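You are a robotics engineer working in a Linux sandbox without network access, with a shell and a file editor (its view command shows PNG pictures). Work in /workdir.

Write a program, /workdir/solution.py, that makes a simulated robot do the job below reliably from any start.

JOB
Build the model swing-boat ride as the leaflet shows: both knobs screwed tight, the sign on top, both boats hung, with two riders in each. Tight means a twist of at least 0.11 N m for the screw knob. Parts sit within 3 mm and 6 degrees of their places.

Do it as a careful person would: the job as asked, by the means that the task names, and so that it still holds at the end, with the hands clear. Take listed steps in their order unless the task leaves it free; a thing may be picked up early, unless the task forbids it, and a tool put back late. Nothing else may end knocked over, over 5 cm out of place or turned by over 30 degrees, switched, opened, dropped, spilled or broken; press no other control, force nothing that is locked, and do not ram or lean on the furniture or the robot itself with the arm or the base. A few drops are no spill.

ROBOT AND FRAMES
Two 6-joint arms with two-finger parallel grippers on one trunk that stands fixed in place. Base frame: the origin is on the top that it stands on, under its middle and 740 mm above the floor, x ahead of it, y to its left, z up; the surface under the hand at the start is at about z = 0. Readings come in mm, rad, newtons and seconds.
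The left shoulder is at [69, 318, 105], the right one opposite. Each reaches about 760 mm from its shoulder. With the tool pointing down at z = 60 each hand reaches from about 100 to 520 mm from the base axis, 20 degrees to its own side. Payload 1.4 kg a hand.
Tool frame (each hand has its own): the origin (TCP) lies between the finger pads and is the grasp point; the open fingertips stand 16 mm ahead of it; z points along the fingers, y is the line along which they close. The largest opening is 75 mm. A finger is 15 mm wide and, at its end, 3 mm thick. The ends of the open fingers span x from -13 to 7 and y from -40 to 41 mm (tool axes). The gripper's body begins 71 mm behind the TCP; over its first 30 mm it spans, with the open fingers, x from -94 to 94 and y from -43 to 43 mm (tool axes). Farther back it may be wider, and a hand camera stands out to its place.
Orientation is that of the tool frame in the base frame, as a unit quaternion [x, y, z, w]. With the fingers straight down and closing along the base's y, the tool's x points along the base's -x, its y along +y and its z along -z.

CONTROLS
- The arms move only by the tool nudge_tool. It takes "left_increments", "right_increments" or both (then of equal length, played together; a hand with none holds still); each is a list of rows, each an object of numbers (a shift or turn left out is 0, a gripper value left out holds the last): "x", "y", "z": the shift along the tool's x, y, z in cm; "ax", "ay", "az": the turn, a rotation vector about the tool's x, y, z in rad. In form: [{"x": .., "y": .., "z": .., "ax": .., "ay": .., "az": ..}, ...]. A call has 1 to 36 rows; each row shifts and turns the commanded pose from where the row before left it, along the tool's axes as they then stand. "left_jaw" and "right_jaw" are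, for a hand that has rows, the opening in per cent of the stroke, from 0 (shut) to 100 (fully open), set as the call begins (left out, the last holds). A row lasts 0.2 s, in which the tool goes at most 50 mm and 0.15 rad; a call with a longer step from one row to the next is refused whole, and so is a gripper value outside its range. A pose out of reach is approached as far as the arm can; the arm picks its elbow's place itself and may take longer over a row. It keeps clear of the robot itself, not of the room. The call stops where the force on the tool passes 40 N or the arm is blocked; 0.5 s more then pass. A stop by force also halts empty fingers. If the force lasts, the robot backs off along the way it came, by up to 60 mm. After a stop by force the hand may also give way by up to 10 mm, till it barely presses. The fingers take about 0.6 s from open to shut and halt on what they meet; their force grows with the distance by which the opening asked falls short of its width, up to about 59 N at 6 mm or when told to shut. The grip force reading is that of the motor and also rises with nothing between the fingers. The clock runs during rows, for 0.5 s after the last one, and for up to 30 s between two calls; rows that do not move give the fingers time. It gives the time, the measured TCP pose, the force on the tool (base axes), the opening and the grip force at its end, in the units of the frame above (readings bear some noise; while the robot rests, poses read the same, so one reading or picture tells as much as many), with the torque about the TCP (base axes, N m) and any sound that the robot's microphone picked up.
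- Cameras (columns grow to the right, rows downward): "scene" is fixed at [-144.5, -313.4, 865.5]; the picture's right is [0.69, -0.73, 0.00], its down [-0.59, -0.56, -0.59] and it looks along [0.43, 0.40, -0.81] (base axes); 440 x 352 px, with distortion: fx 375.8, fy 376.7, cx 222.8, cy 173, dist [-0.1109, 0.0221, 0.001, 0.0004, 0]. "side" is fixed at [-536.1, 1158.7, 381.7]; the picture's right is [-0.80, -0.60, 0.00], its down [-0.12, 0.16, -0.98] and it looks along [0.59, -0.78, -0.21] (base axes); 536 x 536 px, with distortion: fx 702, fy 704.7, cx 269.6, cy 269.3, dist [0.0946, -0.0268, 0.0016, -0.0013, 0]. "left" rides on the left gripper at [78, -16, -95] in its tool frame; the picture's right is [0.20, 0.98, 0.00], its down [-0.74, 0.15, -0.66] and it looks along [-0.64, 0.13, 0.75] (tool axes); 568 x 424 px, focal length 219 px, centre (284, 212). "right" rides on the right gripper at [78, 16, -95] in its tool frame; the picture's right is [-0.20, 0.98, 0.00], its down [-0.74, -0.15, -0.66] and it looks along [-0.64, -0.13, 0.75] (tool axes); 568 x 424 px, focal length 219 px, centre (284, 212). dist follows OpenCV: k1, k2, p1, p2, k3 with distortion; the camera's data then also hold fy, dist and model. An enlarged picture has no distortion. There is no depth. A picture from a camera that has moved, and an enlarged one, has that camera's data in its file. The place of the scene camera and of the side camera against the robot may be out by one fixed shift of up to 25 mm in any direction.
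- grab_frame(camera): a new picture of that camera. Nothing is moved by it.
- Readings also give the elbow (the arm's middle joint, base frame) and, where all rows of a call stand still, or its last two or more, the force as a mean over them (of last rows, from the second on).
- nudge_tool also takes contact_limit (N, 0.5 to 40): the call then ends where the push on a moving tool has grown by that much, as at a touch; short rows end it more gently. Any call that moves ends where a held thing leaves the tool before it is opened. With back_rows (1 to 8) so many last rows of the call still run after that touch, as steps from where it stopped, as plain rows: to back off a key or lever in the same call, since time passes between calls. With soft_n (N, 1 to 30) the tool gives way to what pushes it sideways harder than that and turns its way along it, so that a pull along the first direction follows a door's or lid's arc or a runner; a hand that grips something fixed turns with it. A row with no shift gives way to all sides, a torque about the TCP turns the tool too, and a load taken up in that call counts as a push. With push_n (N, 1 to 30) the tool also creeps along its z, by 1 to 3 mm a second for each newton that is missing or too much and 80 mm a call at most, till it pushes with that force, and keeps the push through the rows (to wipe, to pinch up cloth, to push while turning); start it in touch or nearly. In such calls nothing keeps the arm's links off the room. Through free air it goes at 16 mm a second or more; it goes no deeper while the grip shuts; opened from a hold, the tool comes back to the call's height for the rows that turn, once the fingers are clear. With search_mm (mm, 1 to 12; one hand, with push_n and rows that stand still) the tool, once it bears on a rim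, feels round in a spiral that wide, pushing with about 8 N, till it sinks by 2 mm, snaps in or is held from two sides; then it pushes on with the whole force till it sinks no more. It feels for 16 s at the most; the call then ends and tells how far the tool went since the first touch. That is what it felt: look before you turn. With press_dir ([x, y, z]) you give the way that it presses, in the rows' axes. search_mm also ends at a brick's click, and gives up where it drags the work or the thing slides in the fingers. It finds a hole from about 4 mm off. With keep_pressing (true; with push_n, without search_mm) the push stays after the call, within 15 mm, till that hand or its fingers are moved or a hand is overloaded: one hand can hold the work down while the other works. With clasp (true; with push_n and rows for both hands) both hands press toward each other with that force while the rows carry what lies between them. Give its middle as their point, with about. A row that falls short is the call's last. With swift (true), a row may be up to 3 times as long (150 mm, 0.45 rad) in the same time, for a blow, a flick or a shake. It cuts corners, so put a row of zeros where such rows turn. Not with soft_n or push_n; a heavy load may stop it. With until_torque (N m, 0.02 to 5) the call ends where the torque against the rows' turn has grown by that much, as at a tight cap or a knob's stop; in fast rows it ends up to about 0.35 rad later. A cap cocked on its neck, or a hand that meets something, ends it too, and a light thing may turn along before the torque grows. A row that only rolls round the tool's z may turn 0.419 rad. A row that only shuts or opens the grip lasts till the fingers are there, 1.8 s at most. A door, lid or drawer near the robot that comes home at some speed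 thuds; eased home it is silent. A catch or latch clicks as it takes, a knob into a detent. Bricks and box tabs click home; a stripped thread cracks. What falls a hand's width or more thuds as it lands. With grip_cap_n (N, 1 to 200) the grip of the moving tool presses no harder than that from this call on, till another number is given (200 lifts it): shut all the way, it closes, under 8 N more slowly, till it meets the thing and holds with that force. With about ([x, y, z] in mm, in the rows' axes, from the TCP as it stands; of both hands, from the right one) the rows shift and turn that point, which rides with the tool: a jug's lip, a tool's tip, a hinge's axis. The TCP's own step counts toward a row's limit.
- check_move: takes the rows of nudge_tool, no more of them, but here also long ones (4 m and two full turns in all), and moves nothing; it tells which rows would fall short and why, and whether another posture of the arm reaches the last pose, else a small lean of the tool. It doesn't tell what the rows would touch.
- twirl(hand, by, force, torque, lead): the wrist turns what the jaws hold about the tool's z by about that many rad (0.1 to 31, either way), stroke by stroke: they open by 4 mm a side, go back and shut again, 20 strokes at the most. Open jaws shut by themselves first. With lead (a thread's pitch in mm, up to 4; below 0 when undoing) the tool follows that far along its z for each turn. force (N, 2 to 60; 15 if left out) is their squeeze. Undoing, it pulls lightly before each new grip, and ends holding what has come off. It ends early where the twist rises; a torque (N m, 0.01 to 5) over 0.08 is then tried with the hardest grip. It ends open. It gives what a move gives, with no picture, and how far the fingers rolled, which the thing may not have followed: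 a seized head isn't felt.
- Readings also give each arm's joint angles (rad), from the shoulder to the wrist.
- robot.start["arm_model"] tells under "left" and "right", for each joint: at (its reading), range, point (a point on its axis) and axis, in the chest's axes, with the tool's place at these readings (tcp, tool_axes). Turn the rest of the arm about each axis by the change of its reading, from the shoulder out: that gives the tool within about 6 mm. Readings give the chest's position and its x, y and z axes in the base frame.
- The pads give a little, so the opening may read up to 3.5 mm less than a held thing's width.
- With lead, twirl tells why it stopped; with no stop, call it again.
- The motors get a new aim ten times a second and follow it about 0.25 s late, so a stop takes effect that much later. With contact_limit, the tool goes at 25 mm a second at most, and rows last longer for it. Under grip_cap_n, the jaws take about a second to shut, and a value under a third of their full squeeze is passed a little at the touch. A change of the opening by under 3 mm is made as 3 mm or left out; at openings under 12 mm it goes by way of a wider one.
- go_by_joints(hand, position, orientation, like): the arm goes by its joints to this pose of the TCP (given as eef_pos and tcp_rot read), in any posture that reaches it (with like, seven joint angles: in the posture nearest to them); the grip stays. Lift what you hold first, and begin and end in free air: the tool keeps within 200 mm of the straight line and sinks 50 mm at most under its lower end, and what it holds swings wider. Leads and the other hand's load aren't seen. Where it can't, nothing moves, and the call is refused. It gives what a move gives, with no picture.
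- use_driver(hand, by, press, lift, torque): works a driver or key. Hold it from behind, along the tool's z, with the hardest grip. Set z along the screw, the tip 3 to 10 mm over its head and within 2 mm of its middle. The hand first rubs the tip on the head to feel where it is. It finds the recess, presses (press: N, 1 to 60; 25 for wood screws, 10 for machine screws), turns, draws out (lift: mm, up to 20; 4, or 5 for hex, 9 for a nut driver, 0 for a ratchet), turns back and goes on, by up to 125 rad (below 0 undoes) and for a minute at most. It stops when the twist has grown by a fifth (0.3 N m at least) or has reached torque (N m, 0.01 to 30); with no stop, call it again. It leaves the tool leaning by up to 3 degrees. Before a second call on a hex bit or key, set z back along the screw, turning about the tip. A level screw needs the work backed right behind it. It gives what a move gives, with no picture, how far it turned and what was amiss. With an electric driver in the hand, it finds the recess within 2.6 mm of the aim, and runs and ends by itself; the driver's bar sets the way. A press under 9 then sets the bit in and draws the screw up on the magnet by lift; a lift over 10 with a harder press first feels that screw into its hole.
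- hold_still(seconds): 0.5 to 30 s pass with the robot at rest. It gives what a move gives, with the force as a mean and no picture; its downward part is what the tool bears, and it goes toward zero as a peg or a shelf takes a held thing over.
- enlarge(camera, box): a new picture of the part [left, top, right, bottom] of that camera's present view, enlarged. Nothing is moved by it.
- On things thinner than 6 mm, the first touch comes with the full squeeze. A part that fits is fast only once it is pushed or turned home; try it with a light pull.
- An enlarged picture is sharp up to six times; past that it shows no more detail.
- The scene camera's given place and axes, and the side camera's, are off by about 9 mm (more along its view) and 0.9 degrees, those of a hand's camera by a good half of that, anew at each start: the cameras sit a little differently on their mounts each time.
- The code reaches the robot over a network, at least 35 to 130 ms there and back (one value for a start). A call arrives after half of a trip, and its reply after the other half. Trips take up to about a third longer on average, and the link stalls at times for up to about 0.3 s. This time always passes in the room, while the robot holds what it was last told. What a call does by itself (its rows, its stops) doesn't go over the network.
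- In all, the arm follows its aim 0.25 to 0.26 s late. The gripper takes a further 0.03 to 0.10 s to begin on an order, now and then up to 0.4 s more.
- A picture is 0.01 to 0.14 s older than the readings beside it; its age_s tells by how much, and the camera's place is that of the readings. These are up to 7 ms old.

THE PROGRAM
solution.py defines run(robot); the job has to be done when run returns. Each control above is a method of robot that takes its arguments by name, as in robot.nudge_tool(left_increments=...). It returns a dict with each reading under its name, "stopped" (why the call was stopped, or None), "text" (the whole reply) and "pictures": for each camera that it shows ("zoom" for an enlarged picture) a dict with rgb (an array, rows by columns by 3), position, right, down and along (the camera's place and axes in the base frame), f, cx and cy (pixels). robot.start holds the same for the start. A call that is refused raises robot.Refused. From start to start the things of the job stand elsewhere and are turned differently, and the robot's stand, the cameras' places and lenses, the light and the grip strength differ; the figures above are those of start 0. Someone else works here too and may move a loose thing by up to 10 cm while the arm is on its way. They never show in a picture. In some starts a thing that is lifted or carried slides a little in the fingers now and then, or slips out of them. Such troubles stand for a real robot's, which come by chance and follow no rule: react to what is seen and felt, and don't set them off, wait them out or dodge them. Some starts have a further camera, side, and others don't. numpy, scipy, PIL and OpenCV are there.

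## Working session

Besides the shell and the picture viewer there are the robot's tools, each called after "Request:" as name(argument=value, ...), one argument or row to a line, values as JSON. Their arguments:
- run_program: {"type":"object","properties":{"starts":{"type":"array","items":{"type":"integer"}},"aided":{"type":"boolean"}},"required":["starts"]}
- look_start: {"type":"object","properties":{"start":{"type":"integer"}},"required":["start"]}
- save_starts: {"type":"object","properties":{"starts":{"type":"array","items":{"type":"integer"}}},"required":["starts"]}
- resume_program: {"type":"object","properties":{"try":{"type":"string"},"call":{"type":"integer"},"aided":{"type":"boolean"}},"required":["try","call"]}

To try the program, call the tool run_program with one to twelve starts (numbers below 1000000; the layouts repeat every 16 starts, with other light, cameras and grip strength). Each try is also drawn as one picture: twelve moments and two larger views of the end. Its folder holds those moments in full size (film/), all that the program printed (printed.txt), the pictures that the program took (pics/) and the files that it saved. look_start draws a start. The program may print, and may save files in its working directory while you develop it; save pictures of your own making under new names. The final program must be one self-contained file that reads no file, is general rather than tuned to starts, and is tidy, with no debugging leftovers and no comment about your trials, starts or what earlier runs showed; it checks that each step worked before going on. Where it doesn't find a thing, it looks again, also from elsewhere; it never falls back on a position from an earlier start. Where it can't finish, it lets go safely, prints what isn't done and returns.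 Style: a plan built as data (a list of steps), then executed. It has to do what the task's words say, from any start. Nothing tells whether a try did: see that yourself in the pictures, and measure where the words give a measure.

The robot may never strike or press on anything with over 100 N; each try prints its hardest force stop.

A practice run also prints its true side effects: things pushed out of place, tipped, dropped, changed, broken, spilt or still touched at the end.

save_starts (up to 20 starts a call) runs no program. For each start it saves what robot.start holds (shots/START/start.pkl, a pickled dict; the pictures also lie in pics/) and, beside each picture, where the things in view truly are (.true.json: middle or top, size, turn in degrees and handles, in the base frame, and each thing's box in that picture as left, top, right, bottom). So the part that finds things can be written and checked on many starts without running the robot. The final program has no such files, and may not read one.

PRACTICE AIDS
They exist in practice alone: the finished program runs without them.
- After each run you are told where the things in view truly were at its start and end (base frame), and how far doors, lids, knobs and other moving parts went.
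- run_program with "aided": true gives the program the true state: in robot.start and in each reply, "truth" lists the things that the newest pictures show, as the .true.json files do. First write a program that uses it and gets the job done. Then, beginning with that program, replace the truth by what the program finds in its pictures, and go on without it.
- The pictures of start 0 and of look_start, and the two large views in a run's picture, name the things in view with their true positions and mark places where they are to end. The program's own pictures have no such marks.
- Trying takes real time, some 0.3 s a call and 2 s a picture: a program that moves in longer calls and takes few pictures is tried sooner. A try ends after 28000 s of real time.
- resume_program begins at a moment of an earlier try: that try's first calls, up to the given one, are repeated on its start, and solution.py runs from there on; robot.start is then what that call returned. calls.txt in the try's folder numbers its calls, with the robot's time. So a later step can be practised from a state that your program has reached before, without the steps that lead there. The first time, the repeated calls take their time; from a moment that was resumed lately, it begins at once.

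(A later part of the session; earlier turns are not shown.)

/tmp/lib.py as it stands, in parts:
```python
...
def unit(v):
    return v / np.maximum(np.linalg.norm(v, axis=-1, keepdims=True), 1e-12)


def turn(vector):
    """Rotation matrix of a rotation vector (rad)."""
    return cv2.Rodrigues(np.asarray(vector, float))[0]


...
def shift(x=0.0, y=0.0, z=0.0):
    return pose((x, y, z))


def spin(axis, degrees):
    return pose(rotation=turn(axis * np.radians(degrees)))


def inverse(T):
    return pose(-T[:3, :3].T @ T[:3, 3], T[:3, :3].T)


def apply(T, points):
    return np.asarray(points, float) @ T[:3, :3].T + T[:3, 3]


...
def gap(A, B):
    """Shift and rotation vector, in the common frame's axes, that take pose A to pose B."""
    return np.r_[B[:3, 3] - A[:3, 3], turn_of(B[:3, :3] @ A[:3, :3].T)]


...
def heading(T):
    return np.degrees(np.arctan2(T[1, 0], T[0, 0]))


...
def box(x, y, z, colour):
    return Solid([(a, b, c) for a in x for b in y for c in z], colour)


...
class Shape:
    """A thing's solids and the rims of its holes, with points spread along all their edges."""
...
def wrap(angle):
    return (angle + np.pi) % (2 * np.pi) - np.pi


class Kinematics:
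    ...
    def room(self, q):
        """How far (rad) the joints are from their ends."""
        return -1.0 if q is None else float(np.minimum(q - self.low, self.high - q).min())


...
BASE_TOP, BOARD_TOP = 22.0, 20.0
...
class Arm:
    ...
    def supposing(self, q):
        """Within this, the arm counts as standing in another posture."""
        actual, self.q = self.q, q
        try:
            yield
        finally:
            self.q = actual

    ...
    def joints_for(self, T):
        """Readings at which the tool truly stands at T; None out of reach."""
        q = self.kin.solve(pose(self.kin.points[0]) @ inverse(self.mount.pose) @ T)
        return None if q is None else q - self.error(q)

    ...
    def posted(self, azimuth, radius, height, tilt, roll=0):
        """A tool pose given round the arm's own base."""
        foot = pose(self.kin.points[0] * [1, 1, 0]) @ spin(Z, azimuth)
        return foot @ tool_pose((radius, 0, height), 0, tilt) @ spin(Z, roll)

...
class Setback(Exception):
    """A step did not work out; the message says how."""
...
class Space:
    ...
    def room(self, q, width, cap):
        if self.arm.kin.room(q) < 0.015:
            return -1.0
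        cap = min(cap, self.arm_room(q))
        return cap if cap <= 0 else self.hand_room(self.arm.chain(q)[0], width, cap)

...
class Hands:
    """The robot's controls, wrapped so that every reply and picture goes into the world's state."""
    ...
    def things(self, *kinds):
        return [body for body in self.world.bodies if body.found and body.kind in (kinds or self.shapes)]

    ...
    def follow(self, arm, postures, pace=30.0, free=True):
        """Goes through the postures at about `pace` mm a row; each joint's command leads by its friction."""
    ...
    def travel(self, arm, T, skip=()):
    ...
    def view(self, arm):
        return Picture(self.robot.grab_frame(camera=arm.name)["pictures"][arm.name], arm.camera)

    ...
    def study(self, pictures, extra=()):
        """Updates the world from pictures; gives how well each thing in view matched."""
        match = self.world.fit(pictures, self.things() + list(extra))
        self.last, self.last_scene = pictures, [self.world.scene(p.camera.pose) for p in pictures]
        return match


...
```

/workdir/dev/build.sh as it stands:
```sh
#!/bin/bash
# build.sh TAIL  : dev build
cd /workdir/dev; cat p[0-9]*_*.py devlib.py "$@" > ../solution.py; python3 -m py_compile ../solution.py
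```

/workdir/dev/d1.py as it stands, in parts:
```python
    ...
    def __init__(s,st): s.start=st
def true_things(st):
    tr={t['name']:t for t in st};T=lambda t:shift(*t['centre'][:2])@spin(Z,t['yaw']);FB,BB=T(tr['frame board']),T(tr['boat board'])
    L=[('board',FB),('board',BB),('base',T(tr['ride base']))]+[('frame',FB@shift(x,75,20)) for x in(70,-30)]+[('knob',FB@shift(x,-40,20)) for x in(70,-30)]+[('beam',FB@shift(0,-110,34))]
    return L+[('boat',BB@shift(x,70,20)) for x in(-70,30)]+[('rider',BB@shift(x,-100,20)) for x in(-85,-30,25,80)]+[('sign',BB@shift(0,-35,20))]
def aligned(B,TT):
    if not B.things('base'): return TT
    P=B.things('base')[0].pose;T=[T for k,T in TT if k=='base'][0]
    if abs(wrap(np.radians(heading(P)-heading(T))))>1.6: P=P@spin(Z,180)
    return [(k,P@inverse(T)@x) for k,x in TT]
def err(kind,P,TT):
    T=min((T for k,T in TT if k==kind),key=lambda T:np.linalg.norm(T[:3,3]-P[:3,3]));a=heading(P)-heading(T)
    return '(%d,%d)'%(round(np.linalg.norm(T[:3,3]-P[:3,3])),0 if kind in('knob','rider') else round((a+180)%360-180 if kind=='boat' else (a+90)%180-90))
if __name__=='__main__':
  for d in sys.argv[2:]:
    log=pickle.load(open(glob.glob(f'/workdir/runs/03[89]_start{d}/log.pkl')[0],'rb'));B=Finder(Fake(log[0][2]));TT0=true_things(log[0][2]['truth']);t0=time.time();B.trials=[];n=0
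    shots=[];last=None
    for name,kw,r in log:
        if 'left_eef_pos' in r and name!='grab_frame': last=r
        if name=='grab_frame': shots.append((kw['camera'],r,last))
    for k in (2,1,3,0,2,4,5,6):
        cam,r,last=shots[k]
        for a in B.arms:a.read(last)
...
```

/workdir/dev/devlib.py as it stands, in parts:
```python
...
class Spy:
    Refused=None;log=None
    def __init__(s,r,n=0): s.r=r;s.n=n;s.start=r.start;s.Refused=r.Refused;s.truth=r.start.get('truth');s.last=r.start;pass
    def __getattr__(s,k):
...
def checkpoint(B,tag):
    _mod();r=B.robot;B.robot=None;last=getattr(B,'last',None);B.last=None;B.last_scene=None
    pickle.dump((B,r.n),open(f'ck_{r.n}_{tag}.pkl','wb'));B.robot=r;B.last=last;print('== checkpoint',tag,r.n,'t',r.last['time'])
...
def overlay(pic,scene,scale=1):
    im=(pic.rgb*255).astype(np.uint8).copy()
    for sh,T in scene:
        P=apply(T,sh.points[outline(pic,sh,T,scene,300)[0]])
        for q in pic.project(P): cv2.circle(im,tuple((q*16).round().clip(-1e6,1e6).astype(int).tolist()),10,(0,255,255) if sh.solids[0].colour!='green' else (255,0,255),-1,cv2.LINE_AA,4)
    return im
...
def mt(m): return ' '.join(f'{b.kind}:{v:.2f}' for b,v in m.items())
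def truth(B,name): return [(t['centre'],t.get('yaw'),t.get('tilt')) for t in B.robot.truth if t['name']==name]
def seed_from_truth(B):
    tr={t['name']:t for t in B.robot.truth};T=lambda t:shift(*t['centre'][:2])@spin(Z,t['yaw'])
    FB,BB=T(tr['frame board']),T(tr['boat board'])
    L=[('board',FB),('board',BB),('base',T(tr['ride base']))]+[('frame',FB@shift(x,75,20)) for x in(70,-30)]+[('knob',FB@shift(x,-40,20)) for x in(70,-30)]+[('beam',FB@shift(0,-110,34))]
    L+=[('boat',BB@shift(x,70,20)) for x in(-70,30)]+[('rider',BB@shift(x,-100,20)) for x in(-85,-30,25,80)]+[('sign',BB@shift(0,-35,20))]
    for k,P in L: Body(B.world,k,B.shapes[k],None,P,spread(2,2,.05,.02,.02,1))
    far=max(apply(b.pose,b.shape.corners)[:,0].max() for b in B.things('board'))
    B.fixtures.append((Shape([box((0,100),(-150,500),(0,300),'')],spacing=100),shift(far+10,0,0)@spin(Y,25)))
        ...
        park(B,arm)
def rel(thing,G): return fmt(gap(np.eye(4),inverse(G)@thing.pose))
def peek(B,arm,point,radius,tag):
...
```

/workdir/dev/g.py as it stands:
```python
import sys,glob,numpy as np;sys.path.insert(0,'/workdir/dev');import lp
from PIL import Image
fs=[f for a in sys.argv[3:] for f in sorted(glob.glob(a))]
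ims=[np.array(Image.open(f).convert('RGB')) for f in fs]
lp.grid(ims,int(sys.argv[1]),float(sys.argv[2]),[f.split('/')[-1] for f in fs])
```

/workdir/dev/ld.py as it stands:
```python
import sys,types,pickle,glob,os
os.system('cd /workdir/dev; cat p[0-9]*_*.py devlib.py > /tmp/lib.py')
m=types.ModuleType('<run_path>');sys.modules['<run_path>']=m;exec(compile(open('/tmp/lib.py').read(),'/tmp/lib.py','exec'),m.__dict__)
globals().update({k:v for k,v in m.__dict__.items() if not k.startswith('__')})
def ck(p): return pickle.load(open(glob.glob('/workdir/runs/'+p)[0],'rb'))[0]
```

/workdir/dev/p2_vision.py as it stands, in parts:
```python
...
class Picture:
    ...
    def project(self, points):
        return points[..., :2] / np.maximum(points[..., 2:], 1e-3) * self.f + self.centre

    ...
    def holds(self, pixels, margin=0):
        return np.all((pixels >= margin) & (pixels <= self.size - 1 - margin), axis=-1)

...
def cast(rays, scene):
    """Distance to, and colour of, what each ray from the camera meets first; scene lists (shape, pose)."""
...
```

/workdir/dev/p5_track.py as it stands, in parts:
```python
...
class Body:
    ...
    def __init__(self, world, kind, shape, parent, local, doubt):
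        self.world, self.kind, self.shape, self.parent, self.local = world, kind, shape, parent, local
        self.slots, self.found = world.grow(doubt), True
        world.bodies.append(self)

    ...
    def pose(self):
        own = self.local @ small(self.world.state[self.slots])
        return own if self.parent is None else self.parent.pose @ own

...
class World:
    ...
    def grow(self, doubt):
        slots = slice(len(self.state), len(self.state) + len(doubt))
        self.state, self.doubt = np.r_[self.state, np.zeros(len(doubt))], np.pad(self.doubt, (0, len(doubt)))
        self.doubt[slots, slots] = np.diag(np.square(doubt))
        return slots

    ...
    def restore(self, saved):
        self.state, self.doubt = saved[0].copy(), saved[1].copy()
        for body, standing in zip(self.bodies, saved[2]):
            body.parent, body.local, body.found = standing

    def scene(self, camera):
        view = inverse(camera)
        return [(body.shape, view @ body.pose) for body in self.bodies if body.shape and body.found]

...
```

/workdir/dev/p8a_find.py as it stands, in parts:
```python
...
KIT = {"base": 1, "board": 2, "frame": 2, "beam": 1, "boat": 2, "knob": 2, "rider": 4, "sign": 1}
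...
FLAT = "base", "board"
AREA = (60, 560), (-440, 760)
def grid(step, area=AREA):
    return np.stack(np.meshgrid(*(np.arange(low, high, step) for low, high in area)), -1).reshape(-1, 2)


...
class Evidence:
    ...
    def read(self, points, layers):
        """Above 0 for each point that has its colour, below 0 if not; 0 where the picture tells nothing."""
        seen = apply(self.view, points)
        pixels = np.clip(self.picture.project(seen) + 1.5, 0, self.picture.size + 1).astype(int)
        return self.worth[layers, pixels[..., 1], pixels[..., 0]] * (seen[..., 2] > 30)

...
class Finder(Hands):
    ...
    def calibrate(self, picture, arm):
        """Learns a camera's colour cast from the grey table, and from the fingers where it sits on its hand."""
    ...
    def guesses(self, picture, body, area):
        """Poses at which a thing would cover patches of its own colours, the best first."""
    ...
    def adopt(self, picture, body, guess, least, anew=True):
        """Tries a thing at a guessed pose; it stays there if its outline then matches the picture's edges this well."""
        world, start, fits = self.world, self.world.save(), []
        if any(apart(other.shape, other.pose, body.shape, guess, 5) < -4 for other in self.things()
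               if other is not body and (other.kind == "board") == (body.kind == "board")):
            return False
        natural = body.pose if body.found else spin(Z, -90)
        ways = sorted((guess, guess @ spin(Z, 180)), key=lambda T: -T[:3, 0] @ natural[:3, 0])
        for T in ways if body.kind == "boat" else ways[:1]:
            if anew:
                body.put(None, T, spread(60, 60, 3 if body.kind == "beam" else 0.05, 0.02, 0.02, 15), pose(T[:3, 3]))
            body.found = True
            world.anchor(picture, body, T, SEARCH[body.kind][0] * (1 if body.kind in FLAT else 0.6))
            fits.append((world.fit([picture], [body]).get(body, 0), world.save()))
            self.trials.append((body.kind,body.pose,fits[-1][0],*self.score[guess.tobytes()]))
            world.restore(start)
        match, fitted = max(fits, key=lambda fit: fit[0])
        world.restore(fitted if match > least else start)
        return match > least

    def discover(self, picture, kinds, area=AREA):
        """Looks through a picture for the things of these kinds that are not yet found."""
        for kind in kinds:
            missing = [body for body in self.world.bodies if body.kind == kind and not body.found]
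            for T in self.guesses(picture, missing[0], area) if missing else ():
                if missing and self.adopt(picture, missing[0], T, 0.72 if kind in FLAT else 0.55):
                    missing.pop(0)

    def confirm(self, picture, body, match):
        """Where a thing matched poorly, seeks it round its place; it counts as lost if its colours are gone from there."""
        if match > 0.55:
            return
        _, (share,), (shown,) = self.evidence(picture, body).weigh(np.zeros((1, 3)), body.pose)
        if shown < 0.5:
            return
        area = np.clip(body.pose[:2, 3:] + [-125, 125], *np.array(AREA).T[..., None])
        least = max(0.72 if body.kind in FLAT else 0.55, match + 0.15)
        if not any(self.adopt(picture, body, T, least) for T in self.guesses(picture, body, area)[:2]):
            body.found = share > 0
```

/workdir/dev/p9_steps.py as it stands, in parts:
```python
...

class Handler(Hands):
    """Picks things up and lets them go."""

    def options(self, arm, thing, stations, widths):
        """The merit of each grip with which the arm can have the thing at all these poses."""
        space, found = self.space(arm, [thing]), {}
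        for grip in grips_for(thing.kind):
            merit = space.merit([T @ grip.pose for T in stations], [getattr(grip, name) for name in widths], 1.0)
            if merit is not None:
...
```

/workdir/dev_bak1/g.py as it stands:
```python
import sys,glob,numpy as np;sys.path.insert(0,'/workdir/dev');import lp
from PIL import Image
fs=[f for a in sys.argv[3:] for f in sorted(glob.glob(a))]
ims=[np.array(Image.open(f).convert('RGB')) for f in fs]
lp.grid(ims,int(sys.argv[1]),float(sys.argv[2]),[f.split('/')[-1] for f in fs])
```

```bash
cd /workdir/dev; export OMP_NUM_THREADS=1; cat > p8b_scout.py <<'E'


# ---------------------------------------------------------------- choosing where to look from

STANCES = (190, 205, 15), (250, 215, 20), (220, 290, 35)
PARKED = {"left": (80, 230, 250, 30), "right": (-50, 230, 250, 30)}


class Scout(Finder):
    """Takes the hands' cameras to where they show the most."""

    def rise(self, arm):
        T = arm.pose
        across = np.cross(unit((T[:3, 3] - arm.kin.points[0]) * [1, 1, 0]), Z)
        self.follow(arm, [arm.joints_for(pose(T[:3, 3] + Z * up, turn(across * np.radians(tilt)) @ T[:3, :3]))
                          for up, tilt in ((20, 0), (50, 8), (80, 18), (115, 30))], 15)

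    def park(self, arm):
        self.travel(arm, arm.posted(*PARKED[arm.name]))

    def sight(self, arm, points):
        """How well (0 to 1) the hand's camera shows each point."""
        C = arm.camera.pose
        seen = apply(inverse(C), points)
        distance = np.linalg.norm(seen, axis=1)
        clear = arm.lens.holds(arm.lens.project(seen), 22) & (seen[:, 2] > 30)
        clear[clear] = cast(unit(seen[clear]), self.world.scene(C))[0] > distance[clear] - 6
        return clear * np.minimum(350 / distance, 1) ** 2

    def vantages(self, arm, worth, least=16):
        """Free poses round the arm's own base, each with what its view is worth, the best first."""
        space, rated = self.space(arm), []
        for azimuth, stance, roll in itertools.product(range(-60, 76, 15), STANCES, (0, -35, 35, -70, 70)):
            T = arm.posted(azimuth, *stance, roll)
            q = arm.joints_for(T)
            if arm.kin.room(q) > 0.04:
                with arm.supposing(q):
                    rated.append((worth(arm) * (1 - abs(roll) / 700), T, q))
        rated.sort(key=lambda entry: -entry[0])
        return ((value, T) for value, T, q in rated if space.room(q, arm.width, least + 1) >= least)

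    def scan(self, picture, extra=()):
        """Follows the known things in a picture, mends those that don't match, and finds new ones."""
        match = self.study([picture], extra)
        for body in self.things():
            if body in match:
                self.confirm(picture, body, match[body])
        self.discover(picture, KIT)

    def sweep(self, arms, wanted, most, each):
        """Looks from one good vantage after another for as long as some points are wanted."""
        used = []
        for _ in range(most):
            points, weights = wanted()
            if not len(points):
                return True

            def worth(arm):
                return self.sight(arm, points) @ (weights * 0.3 ** sum(seen(points) for _, seen in used))

            ...
E
cat > p8b_scout.py <<'E'


# ---------------------------------------------------------------- choosing where to look from

STANCES = (190, 205, 15), (250, 215, 20), (220, 290, 35)
PARKED = {"left": (80, 230, 250, 30), "right": (-50, 230, 250, 30)}


class Scout(Finder):
    """Takes the hands' cameras to where they show the most."""

    def rise(self, arm):
        T = arm.pose
        across = np.cross(unit((T[:3, 3] - arm.kin.points[0]) * [1, 1, 0]), Z)
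        self.follow(arm, [arm.joints_for(pose(T[:3, 3] + Z * up, turn(across * np.radians(tilt)) @ T[:3, :3]))
                          for up, tilt in ((20, 0), (50, 8), (80, 18), (115, 30))], 15)

    def park(self, arm):
        self.travel(arm, arm.posted(*PARKED[arm.name]))

    def sight(self, arm, points):
        """How well (0 to 1) the hand's camera shows each point."""
        C = arm.camera.pose
        seen = apply(inverse(C), points)
        distance = np.linalg.norm(seen, axis=1)
        clear = arm.lens.holds(arm.lens.project(seen), 22) & (seen[:, 2] > 30)
        clear[clear] = cast(unit(seen[clear]), self.world.scene(C))[0] > distance[clear] - 6
        return clear * np.minimum(350 / distance, 1) ** 2

    def vantages(self, arm, worth, least=16):
        """Free poses round the arm's own base, each with what its view is worth, the best first."""
        space, rated = self.space(arm), []
        for azimuth, stance, roll in itertools.product(range(-60, 76, 15), STANCES, (0, -35, 35, -70, 70)):
            T = arm.posted(azimuth, *stance, roll)
            q = arm.joints_for(T)
            if arm.kin.room(q) > 0.04:
                with arm.supposing(q):
                    rated.append((worth(arm) * (1 - abs(roll) / 700), T, q))
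        rated.sort(key=lambda entry: -entry[0])
        return ((value, T) for value, T, q in rated if space.room(q, arm.width, least + 1) >= least)

    def views(self, arms, interest, most):
        """Yields an arm and its picture from one vantage after another; interest rates spots (x, y) on the table."""
        cells, visited = grid(30), []
        points, fresh = np.c_[cells, np.full(len(cells), BASE_TOP + 3)], np.ones(len(cells))
        for _ in range(most):
            weights = interest(cells) * fresh
            wanted = weights > 0
            offers = [(value, T, arm) for arm in arms for value, T in itertools.islice(
                (offer for offer in self.vantages(arm, lambda arm: self.sight(arm, points[wanted]) @ weights[wanted])
                 if all(np.linalg.norm(gap(offer[1], old) * [1, 1, 1, 150, 150, 150]) > 80 for old in visited)), 1)]
            if not offers:
                return
            _, T, arm = max(offers, key=lambda offer: offer[0])
            visited.append(T)
            self.travel(arm, T)
            fresh *= 1 - 0.75 * self.sight(arm, points)
            yield arm, self.view(arm)

    def cover(self, bodies, cells, margin=10):
        """Which spots lie under or beside these things."""
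        near = np.zeros(len(cells), bool)
        for body in bodies:
            local = apply(inverse(body.pose), np.c_[cells, np.zeros(len(cells))])[:, :2]
            near |= np.all(abs(local) < body.shape.high[:2] + margin, axis=1)
        return near

    def interest(self, cells):
        """Where a look may help: at things seen only once, and wherever a missing thing could be."""
        weights = 3.0 * self.cover([body for body in self.things() if body.sightings < 2], cells, 25)
        if len(self.things("board")) < KIT["board"]:
            weights += 0.5 * ~self.cover(self.things(*FLAT), cells) * (abs(cells[:, 0] - 310) < 170)
        if len(self.things()) < sum(KIT.values()):
            weights += 0.05 + self.cover(self.things("board"), cells)
        return weights

    def scan(self, picture, extra=()):
        """Follows the known things in a picture, mends those that don't match, and finds new ones."""
        match = self.study([picture], extra)
        for body in self.things():
            if body in match:
                self.confirm(picture, body, match[body])
        self.discover(picture, KIT)
        self.report(picture,match)

    def survey(self):
        """Learns both arms' errors on the base, then finds every thing of the kit."""
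        left, right = self.arms
        base = next(body for body in self.world.bodies if body.kind == "base")
        for arm in self.arms:
            self.rise(arm)
        self.fixtures.append((Shape([box((200, 900), (-500, 900), (0, 175), "")], spacing=100), np.eye(4)))
        between_arms = lambda cells: np.exp(-np.sum(((cells - [280, 180]) / [130, 170]) ** 2, 1))
        on_base = lambda cells: self.cover([base], cells, 25)
        for arm, interest in ((left, between_arms), (right, on_base)):
            for count, (_, picture) in enumerate(self.views([arm], interest, 6)):
                if count == 0:
                    self.calibrate(picture, arm)
                if any(self.adopt(picture, base, T, 0.72, arm is left) for T in self.guesses(picture, base, AREA)):
                    self.report(picture,{})
                    break
            else:
                raise Setback(f"the {arm.name} camera does not find the base")
            for _, picture in self.views([left], on_base, 2) if arm is left else [(arm, picture)]:
                self.scan(picture, arm.fingers)
        for arm, picture in self.views(self.arms, self.interest, 14):
            self.scan(picture, arm.fingers)
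            if sum(body.sightings > 1 for body in self.things()) == sum(KIT.values()):
                break
        if len(self.things("board")) < KIT["board"]:
            raise Setback("the boards with the parts are not found")
        far = max(apply(board.pose, board.shape.corners)[:, 0].max() for board in self.things("board"))
        self.fixtures[-1] = Shape([box((0, 100), (-250, 600), (0, 300), "")], spacing=100), shift(far + 10) @ spin(Y, 25)
E
python3 - <<'E'
s=open('p8a_find.py').read()
s=s.replace('''        world.restore(fitted if match > least else start)
        return match > least''','''        world.restore(fitted if match > least else start)
        if match > least:
            body.sightings = 1
        return match > least''')
s=s.replace('''        if match > 0.55:
            return
''','''        if match > (0.72 if body.kind in FLAT else 0.55):
            body.sightings += 1
            return
''')
s=s.replace("self.trials.append((body.kind,body.pose,fits[-1][0],*self.score[guess.tobytes()]))","self.trials.append((body.kind,body.pose,fits[-1][0],*self.score.get(guess.tobytes(),(0,0))))")
open('p8a_find.py','w').write(s)
s=open('p5_track.py').read()
s=s.replace("self.slots, self.found = world.grow(doubt), True","self.slots, self.found, self.sightings = world.grow(doubt), True, 0")
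open('p5_track.py','w').write(s)
s=open('p9_steps.py').read().replace("class Handler(Hands)","class Handler(Scout)");open('p9_steps.py','w').write(s)
s=open('devlib.py').read()
a=s.index('def seed_from_truth');b=s.index('def rel(')
s=s[:a]+'''def true_things(st):
    tr={t['name']:t for t in st};T=lambda t:shift(*t['centre'][:2])@spin(Z,t['yaw']);FB,BB=T(tr['frame board']),T(tr['boat board'])
    L=[('board',FB),('board',BB),('base',T(tr['ride base']))]+[('frame',FB@shift(x,75,20)) for x in(70,-30)]+[('knob',FB@shift(x,-40,20)) for x in(70,-30)]+[('beam',FB@shift(0,-110,34))]
    return L+[('boat',BB@shift(x,70,20)) for x in(-70,30)]+[('rider',BB@shift(x,-100,20)) for x in(-85,-30,25,80)]+[('sign',BB@shift(0,-35,20))]
def aligned(B,TT):
    if not B.things('base'): return TT
    P=B.things('base')[0].pose;T=[T for k,T in TT if k=='base'][0]
    if abs(wrap(np.radians(heading(P)-heading(T))))>1.6: P=P@spin(Z,180)
    return [(k,P@inverse(T)@x) for k,x in TT]
def err(kind,P,TT):
    T=min((T for k,T in TT if k==kind),key=lambda T:np.linalg.norm(T[:3,3]-P[:3,3]));a=heading(P)-heading(T)
    return '(%d,%d)'%(round(np.linalg.norm(T[:3,3]-P[:3,3])),0 if kind in('knob','rider') else round((a+180)%360-180 if kind=='boat' else (a+90)%180-90))
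def note(*a): open('notes.txt','a').write(' '.join(map(str,a))+'\\n')
def _report(B,p,m):
    TT=aligned(B,true_things(B.robot.start0['truth']))
    note('#',B.robot.n,mt(m),'\\n      ',*[f'{k}{err(k,P,TT)}{m:.2f}/{s:.2f}/{sh:.1f}' for k,P,m,s,sh in B.trials]);B.trials.clear()
    cv2.imwrite(f'd{B.robot.n:04d}_scan.jpg',overlay(p,B.world.scene(p.camera.pose))[...,::-1])
Hands.report=_report;Hands.trials=[];Hands.score={}
'''+s[b:]
s=s.replace("s.last=r.start;pass","s.last=s.start0=r.start").replace("im=(pic.rgb*255).astype","im=(pic.rgb*255).clip(0,255).astype")
open('devlib.py','w').write(s)
E
cat > x17.py <<'E'
def run(robot):
    t0=time.time();S=Spy(robot);S.log=[('start',None,robot.start)];B=Scout(S)
    try: B.survey()
    except Setback as e: print('SETBACK',e)
    TT=aligned(B,true_things(robot.start['truth']))
    print(S.n,round(time.time()-t0),len(B.things()),*[f'{b.kind[:3]}{err(b.kind,b.pose,TT)}{"!"*(b.sightings<2)}' for b in B.things()])
    pickle.dump(S.log,open('log.pkl','wb'));S.log=None;checkpoint(B,'survey')
E
./build.sh x17.py; python3 -c "
exec(open('ld.py').read())"
```

```text
(no output)
```

Request:
run_program(
  starts=[0,2,7,8],
  aided=true,
)

```text
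start 0: the program ran to its end; ended at 135 s after 56 calls; force stops 0; side effects: none; picture: runs/040_start0/film.png
truly, at the start (base frame, mm): ride base middle [338.0, 174.0, 11.0], turned -79.0 degrees; a-frame middle [374.0, 496.0, 91.0], turned -100.0 degrees; a-frame middle [357.0, 398.0, 91.0], turned -100.0 degrees; cross beam middle [187.0, 499.0, 34.0], turned -100.0 degrees; swing boat middle [389.0, -34.0, 88.0], turned -85.0 degrees; swing boat middle [398.0, -134.0, 88.0], turned -85.0 degrees; rider doll middle [218.0, -35.0, 39.0], turned -85.0 degrees; rider doll middle [223.0, -90.0, 39.0], turned -85.0 degrees; rider doll middle [228.0, -145.0, 39.0], turned -85.0 degrees; rider doll middle [234.0, -199.0, 39.0], turned -85.0 degrees; ride sign middle [291.0, -114.0, 33.0], turned -85.0 degrees; screw knob middle [261.0, 516.0, 34.0], turned -100.0 degrees; screw knob middle [244.0, 418.0, 34.0], turned -100.0 degrees; frame board middle [295.0, 480.0, 14.0], turned -100.0 degrees; boat board middle [326.0, -111.0, 10.0], turned -85.0 degrees
truly, at the end (base frame, mm): ride base middle [338.0, 174.0, 11.0], turned -79.0 degrees; a-frame middle [374.0, 496.0, 91.0], turned -100.0 degrees; a-frame middle [357.0, 398.0, 91.0], turned -100.0 degrees; cross beam middle [187.0, 499.0, 34.0], turned -100.0 degrees; swing boat middle [389.0, -34.0, 88.0], turned -85.0 degrees; swing boat middle [398.0, -134.0, 88.0], turned -85.0 degrees; rider doll middle [218.0, -35.0, 39.0], turned -85.0 degrees; rider doll middle [223.0, -90.0, 39.0], turned -85.0 degrees; rider doll middle [228.0, -145.0, 39.0], turned -85.0 degrees; rider doll middle [234.0, -199.0, 39.0], turned -85.0 degrees; ride sign middle [291.0, -114.0, 33.0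], turned -85.0 degrees; screw knob middle [261.0, 516.0, 34.0], turned -100.0 degrees; screw knob middle [244.0, 418.0, 34.0], turned -100.0 degrees; boat board middle [326.0, -111.0, 10.0], turned -85.0 degrees; frame board middle [295.0, 480.0, 14.0], turned -100.0 degrees
56 92 15 bas(0,0) boa(1,0) boa(123,0) fra(29,-4) fra(20,-1) bea(12,0) boa(1,0) boa(0,0) kno(22,0)! kno(24,0) rid(1,0) rid(1,0) rid(1,0) rid(1,0) sig(1,0)
== checkpoint survey 56 t 134.6

start 2: the program ran to its end; ended at 125 s after 57 calls; force stops 0; side effects: none; picture: runs/040_start2/film.png
truly, at the start (base frame, mm): ride base middle [336.0, 77.0, 11.0], turned -89.0 degrees; a-frame middle [380.0, 386.0, 91.0], turned -93.0 degrees; a-frame middle [375.0, 286.0, 91.0], turned -93.0 degrees; cross beam middle [194.0, 365.0, 34.0], turned -93.0 degrees; swing boat middle [395.0, -138.0, 88.0], turned -87.0 degrees; swing boat middle [401.0, -238.0, 88.0], turned -87.0 degrees; rider doll middle [224.0, -133.0, 39.0], turned -87.0 degrees; rider doll middle [227.0, -188.0, 39.0], turned -87.0 degrees; rider doll middle [231.0, -243.0, 39.0], turned -87.0 degrees; rider doll middle [234.0, -298.0, 39.0], turned -87.0 degrees; ride sign middle [294.0, -214.0, 33.0], turned -87.0 degrees; screw knob middle [265.0, 392.0, 34.0], turned -93.0 degrees; screw knob middle [260.0, 292.0, 34.0], turned -93.0 degrees; boat board middle [329.0, -212.0, 10.0], turned -87.0 degrees; frame board middle [304.0, 360.0, 14.0], turned -93.0 degrees; swing-boat ride leaflet middle [612.0, 62.0, 133.0], turned -91.0 degrees
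truly, at the end (base frame, mm): ride base middle [336.0, 77.0, 11.0], turned -89.0 degrees; a-frame middle [380.0, 386.0, 91.0], turned -93.0 degrees; a-frame middle [375.0, 286.0, 91.0], turned -93.0 degrees; cross beam middle [194.0, 365.0, 34.0], turned -93.0 degrees; swing boat middle [395.0, -138.0, 88.0], turned -87.0 degrees; swing boat middle [401.0, -238.0, 88.0], turned -87.0 degrees; rider doll middle [224.0, -133.0, 39.0], turned -87.0 degrees; rider doll middle [227.0, -188.0, 39.0], turned -87.0 degrees; rider doll middle [231.0, -243.0, 39.0], turned -87.0 degrees; rider doll middle [234.0, -298.0, 39.0], turned -87.0 degrees; ride sign middle [294.0, -214.0, 33.0], turned -87.0 degrees; screw knob middle [265.0, 392.0, 34.0], turned -93.0 degrees; screw knob middle [260.0, 292.0, 34.0], turned -93.0 degrees; frame board middle [304.0, 360.0, 14.0], turned -93.0 degrees; boat board middle [329.0, -212.0, 10.0], turned -87.0 degrees
57 78 12 bas(0,0) boa(2,1) boa(3,0) fra(2,0) fra(3,0) boa(1,0) boa(2,0) kno(3,0) kno(2,0) rid(4,0) rid(3,0) sig(2,1)
== checkpoint survey 57 t 125.1

start 7: the program ran to its end; ended at 65 s after 29 calls; force stops 0; side effects: none; picture: runs/040_start7/film.png
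truly, at the start (base frame, mm): ride base middle [308.0, 291.0, 11.0], turned -67.0 degrees; a-frame middle [387.0, 611.0, 91.0], turned -88.0 degrees; a-frame middle [391.0, 511.0, 91.0], turned -88.0 degrees; cross beam middle [203.0, 575.0, 34.0], turned -88.0 degrees; swing boat middle [399.0, 33.0, 88.0], turned -92.0 degrees; swing boat middle [395.0, -67.0, 88.0], turned -92.0 degrees; rider doll middle [229.0, 54.0, 39.0], turned -92.0 degrees; rider doll middle [227.0, -1.0, 39.0], turned -92.0 degrees; rider doll middle [225.0, -56.0, 39.0], turned -92.0 degrees; rider doll middle [223.0, -111.0, 39.0], turned -92.0 degrees; ride sign middle [291.0, -33.0, 33.0], turned -92.0 degrees; screw knob middle [272.0, 607.0, 34.0], turned -88.0 degrees; screw knob middle [276.0, 508.0, 34.0], turned -88.0 degrees; swing-boat ride leaflet middle [602.0, 234.0, 133.0], turned -90.0 degrees; boat board middle [326.0, -34.0, 10.0], turned -92.0 degrees; frame board middle [313.0, 579.0, 14.0], turned -88.0 degrees
truly, at the end (base frame, mm): ride base middle [308.0, 291.0, 11.0], turned -67.0 degrees; a-frame middle [387.0, 611.0, 91.0], turned -88.0 degrees; a-frame middle [391.0, 511.0, 91.0], turned -88.0 degrees; cross beam middle [203.0, 575.0, 34.0], turned -88.0 degrees; swing boat middle [399.0, 33.0, 88.0], turned -92.0 degrees; swing boat middle [395.0, -67.0, 88.0], turned -92.0 degrees; rider doll middle [229.0, 54.0, 39.0], turned -92.0 degrees; rider doll middle [227.0, -1.0, 39.0], turned -92.0 degrees; rider doll middle [225.0, -56.0, 39.0], turned -92.0 degrees; rider doll middle [223.0, -111.0, 39.0], turned -92.0 degrees; ride sign middle [291.0, -33.0, 33.0], turned -92.0 degrees; screw knob middle [272.0, 607.0, 34.0], turned -88.0 degrees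; screw knob middle [276.0, 508.0, 34.0], turned -88.0 degrees; boat board middle [326.0, -34.0, 10.0], turned -92.0 degrees; frame board middle [313.0, 579.0, 14.0], turned -88.0 degrees
29 41 15 bas(0,0) boa(2,0) boa(2,0) fra(6,1) fra(2,0) bea(1,0) boa(2,0) boa(1,0) kno(1,0) kno(1,0) rid(2,0) rid(1,0) rid(2,0) rid(2,0) sig(2,0)
== checkpoint survey 29 t 64.9

start 8: the program ran to its end; ended at 69 s after 32 calls; force stops 0; side effects: none; picture: runs/040_start8/film.png
truly, at the start (base frame, mm): ride base middle [229.0, 178.0, 11.0], turned -91.0 degrees; a-frame middle [345.0, 497.0, 91.0], turned -99.0 degrees; a-frame middle [328.0, 398.0, 91.0], turned -99.0 degrees; cross beam middle [157.0, 497.0, 34.0], turned -99.0 degrees; swing boat middle [345.0, -23.0, 88.0], turned -88.0 degrees; swing boat middle [348.0, -123.0, 88.0], turned -88.0 degrees; rider doll middle [175.0, -13.0, 39.0], turned -88.0 degrees; rider doll middle [177.0, -68.0, 39.0], turned -88.0 degrees; rider doll middle [178.0, -123.0, 39.0], turned -88.0 degrees; rider doll middle [180.0, -178.0, 39.0], turned -88.0 degrees; ride sign middle [242.0, -96.0, 33.0], turned -88.0 degrees; screw knob middle [231.0, 515.0, 34.0], turned -99.0 degrees; screw knob middle [215.0, 417.0, 34.0], turned -99.0 degrees; swing-boat ride leaflet middle [556.0, 150.0, 133.0], turned -92.0 degrees; frame board middle [266.0, 479.0, 14.0], turned -99.0 degrees; boat board middle [277.0, -95.0, 10.0], turned -88.0 degrees
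truly, at the end (base frame, mm): ride base middle [229.0, 178.0, 11.0], turned -91.0 degrees; a-frame middle [345.0, 497.0, 91.0], turned -99.0 degrees; a-frame middle [328.0, 398.0, 91.0], turned -99.0 degrees; cross beam middle [157.0, 497.0, 34.0], turned -99.0 degrees; swing boat middle [345.0, -23.0, 88.0], turned -88.0 degrees; swing boat middle [348.0, -123.0, 88.0], turned -88.0 degrees; rider doll middle [175.0, -13.0, 39.0], turned -88.0 degrees; rider doll middle [177.0, -68.0, 39.0], turned -88.0 degrees; rider doll middle [178.0, -123.0, 39.0], turned -88.0 degrees; rider doll middle [180.0, -178.0, 39.0], turned -88.0 degrees; ride sign middle [242.0, -96.0, 33.0], turned -88.0 degrees; screw knob middle [231.0, 515.0, 34.0], turned -99.0 degrees; screw knob middle [215.0, 417.0, 34.0], turned -99.0 degrees; boat board middle [277.0, -95.0, 10.0], turned -88.0 degrees; frame board middle [266.0, 479.0, 14.0], turned -99.0 degrees; swing-boat ride leaflet middle [556.0, 150.0, 133.0], turned -92.0 degrees
32 46 15 bas(0,0) boa(2,-1) boa(2,-1) fra(1,-1) fra(2,-1) bea(3,-1) boa(2,-1) boa(1,0) kno(2,0) kno(2,0) rid(2,0) rid(1,0) rid(1,0) rid(3,0) sig(1,-1)
== checkpoint survey 32 t 68.9
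```

```bash
cd /workdir/runs; cut -c1-330 040_start0/notes.txt | sed 's/finger:[0-9.]*//g' | head -24; python3 ../dev/g.py 5 0.68 040_start0/d*scan.jpg; cp /tmp/m.png /tmp/m0.png; python3 ../dev/g.py 5 0.68 040_start2/d*scan.jpg
```

```text
# 5  
       base(0,0)1.00/0.91/0.9
# 8 base:1.00   
       board(5,0)0.90/0.72/1.0 board(128,0)0.91/0.49/0.6 frame(99,56)0.17/0.23/0.6 boat(7,-1)0.91/0.80/0.7 boat(7,179)0.80/0.80/0.7 boat(5,0)0.87/0.58/0.6 boat(5,180)0.71/0.58/0.6 rider(5,0)0.81/0.75/1.0 rider(7,0)0.77/0.74/1.0 rider(5,0)0.91/0.71/1.0 rider(2,0)0.90/0.55/1.0 sign(132,15)0.00/0.71/0.7 sign(6,5)0.50/0.78/1.0 sign(
# 11 base:0.99 board:0.97 board:0.30 boat:0.89 boat:0.78 rider:0.62 rider:0.84 rider:0.57 rider:0.88   
       frame(41,-6)0.57/0.40/0.7 sign(180,-85)0.00/1.20/1.0 sign(169,-85)0.05/1.20/1.0 sign(163,-85)0.04/1.20/1.0
# 14  
       base(0,0)0.97/1.19/1.0
# 14 base:0.98 board:0.96 board:0.28 frame:0.04 boat:0.65 rider:0.55 rider:0.67 rider:0.62   
       sign(211,-57)0.07/1.20/1.0 sign(188,-77)0.00/1.20/1.0 sign(202,-44)0.00/1.20/1.0
# 17 base:0.84 board:0.99 board:0.35 boat:0.56 boat:0.59 rider:0.64 rider:0.72 rider:0.56 rider:0.73   
      
# 20 base:0.92 board:0.95 board:0.21 boat:0.88 boat:0.72 rider:0.59 rider:0.62 rider:0.59 rider:0.83   
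      
# 23 base:0.99 board:0.97 board:0.33 boat:0.85 boat:0.88 rider:0.93 rider:0.96 rider:0.79   
       sign(173,88)0.10/1.20/1.0 sign(165,86)0.09/1.20/1.0 sign(179,86)0.08/1.20/1.0
# 26 base:0.96 board:0.99 board:0.27 boat:0.91 boat:0.82 rider:0.67 rider:0.56 rider:0.70 rider:0.62   
       sign(184,-84)0.00/1.20/1.0 sign(199,-74)0.00/1.19/1.0
# 29 base:0.99 board:0.97 board:0.33 boat:0.84 boat:0.66 rider:0.73 rider:0.73 rider:0.71 rider:0.88   
       frame(41,-6)0.55/0.58/0.8 sign(167,-84)0.02/1.20/1.0 sign(176,-84)0.06/1.20/1.0 sign(163,-84)0.16/1.20/1.0
# 32 base:1.00 board:0.96 frame:0.31 boat:0.99   
       frame(38,-11)0.50/0.81/1.0 frame(29,-6)0.56/0.82/1.0 frame(36,-8)0.51/0.79/1.0 frame(99,18)0.21/0.52/1.0 frame(170,31)0.17/0.35/1.0 knob(28,0)0.36/0.93/1.0 knob(26,0)0.54/0.42/1.0 knob(24,0)0.88/0.38/0.7
# 35 base:1.00 frame:0.03 knob:0.00   
       frame(37,0)0.77/0.98/0.9 knob(69,0)0.08/0.77/1.0 knob(26,0)0.89/0.73/1.0 frame(36,31)0.28/0.39/0.8 frame(118,18)0.19/0.30/0.7 beam(18,0)0.50/0.90/1.0 beam(102,-1)0.30/0.55/0.7 knob(67,0)0.07/0.79/1.0 knob(29,0)0.83/0.69/1.0
```

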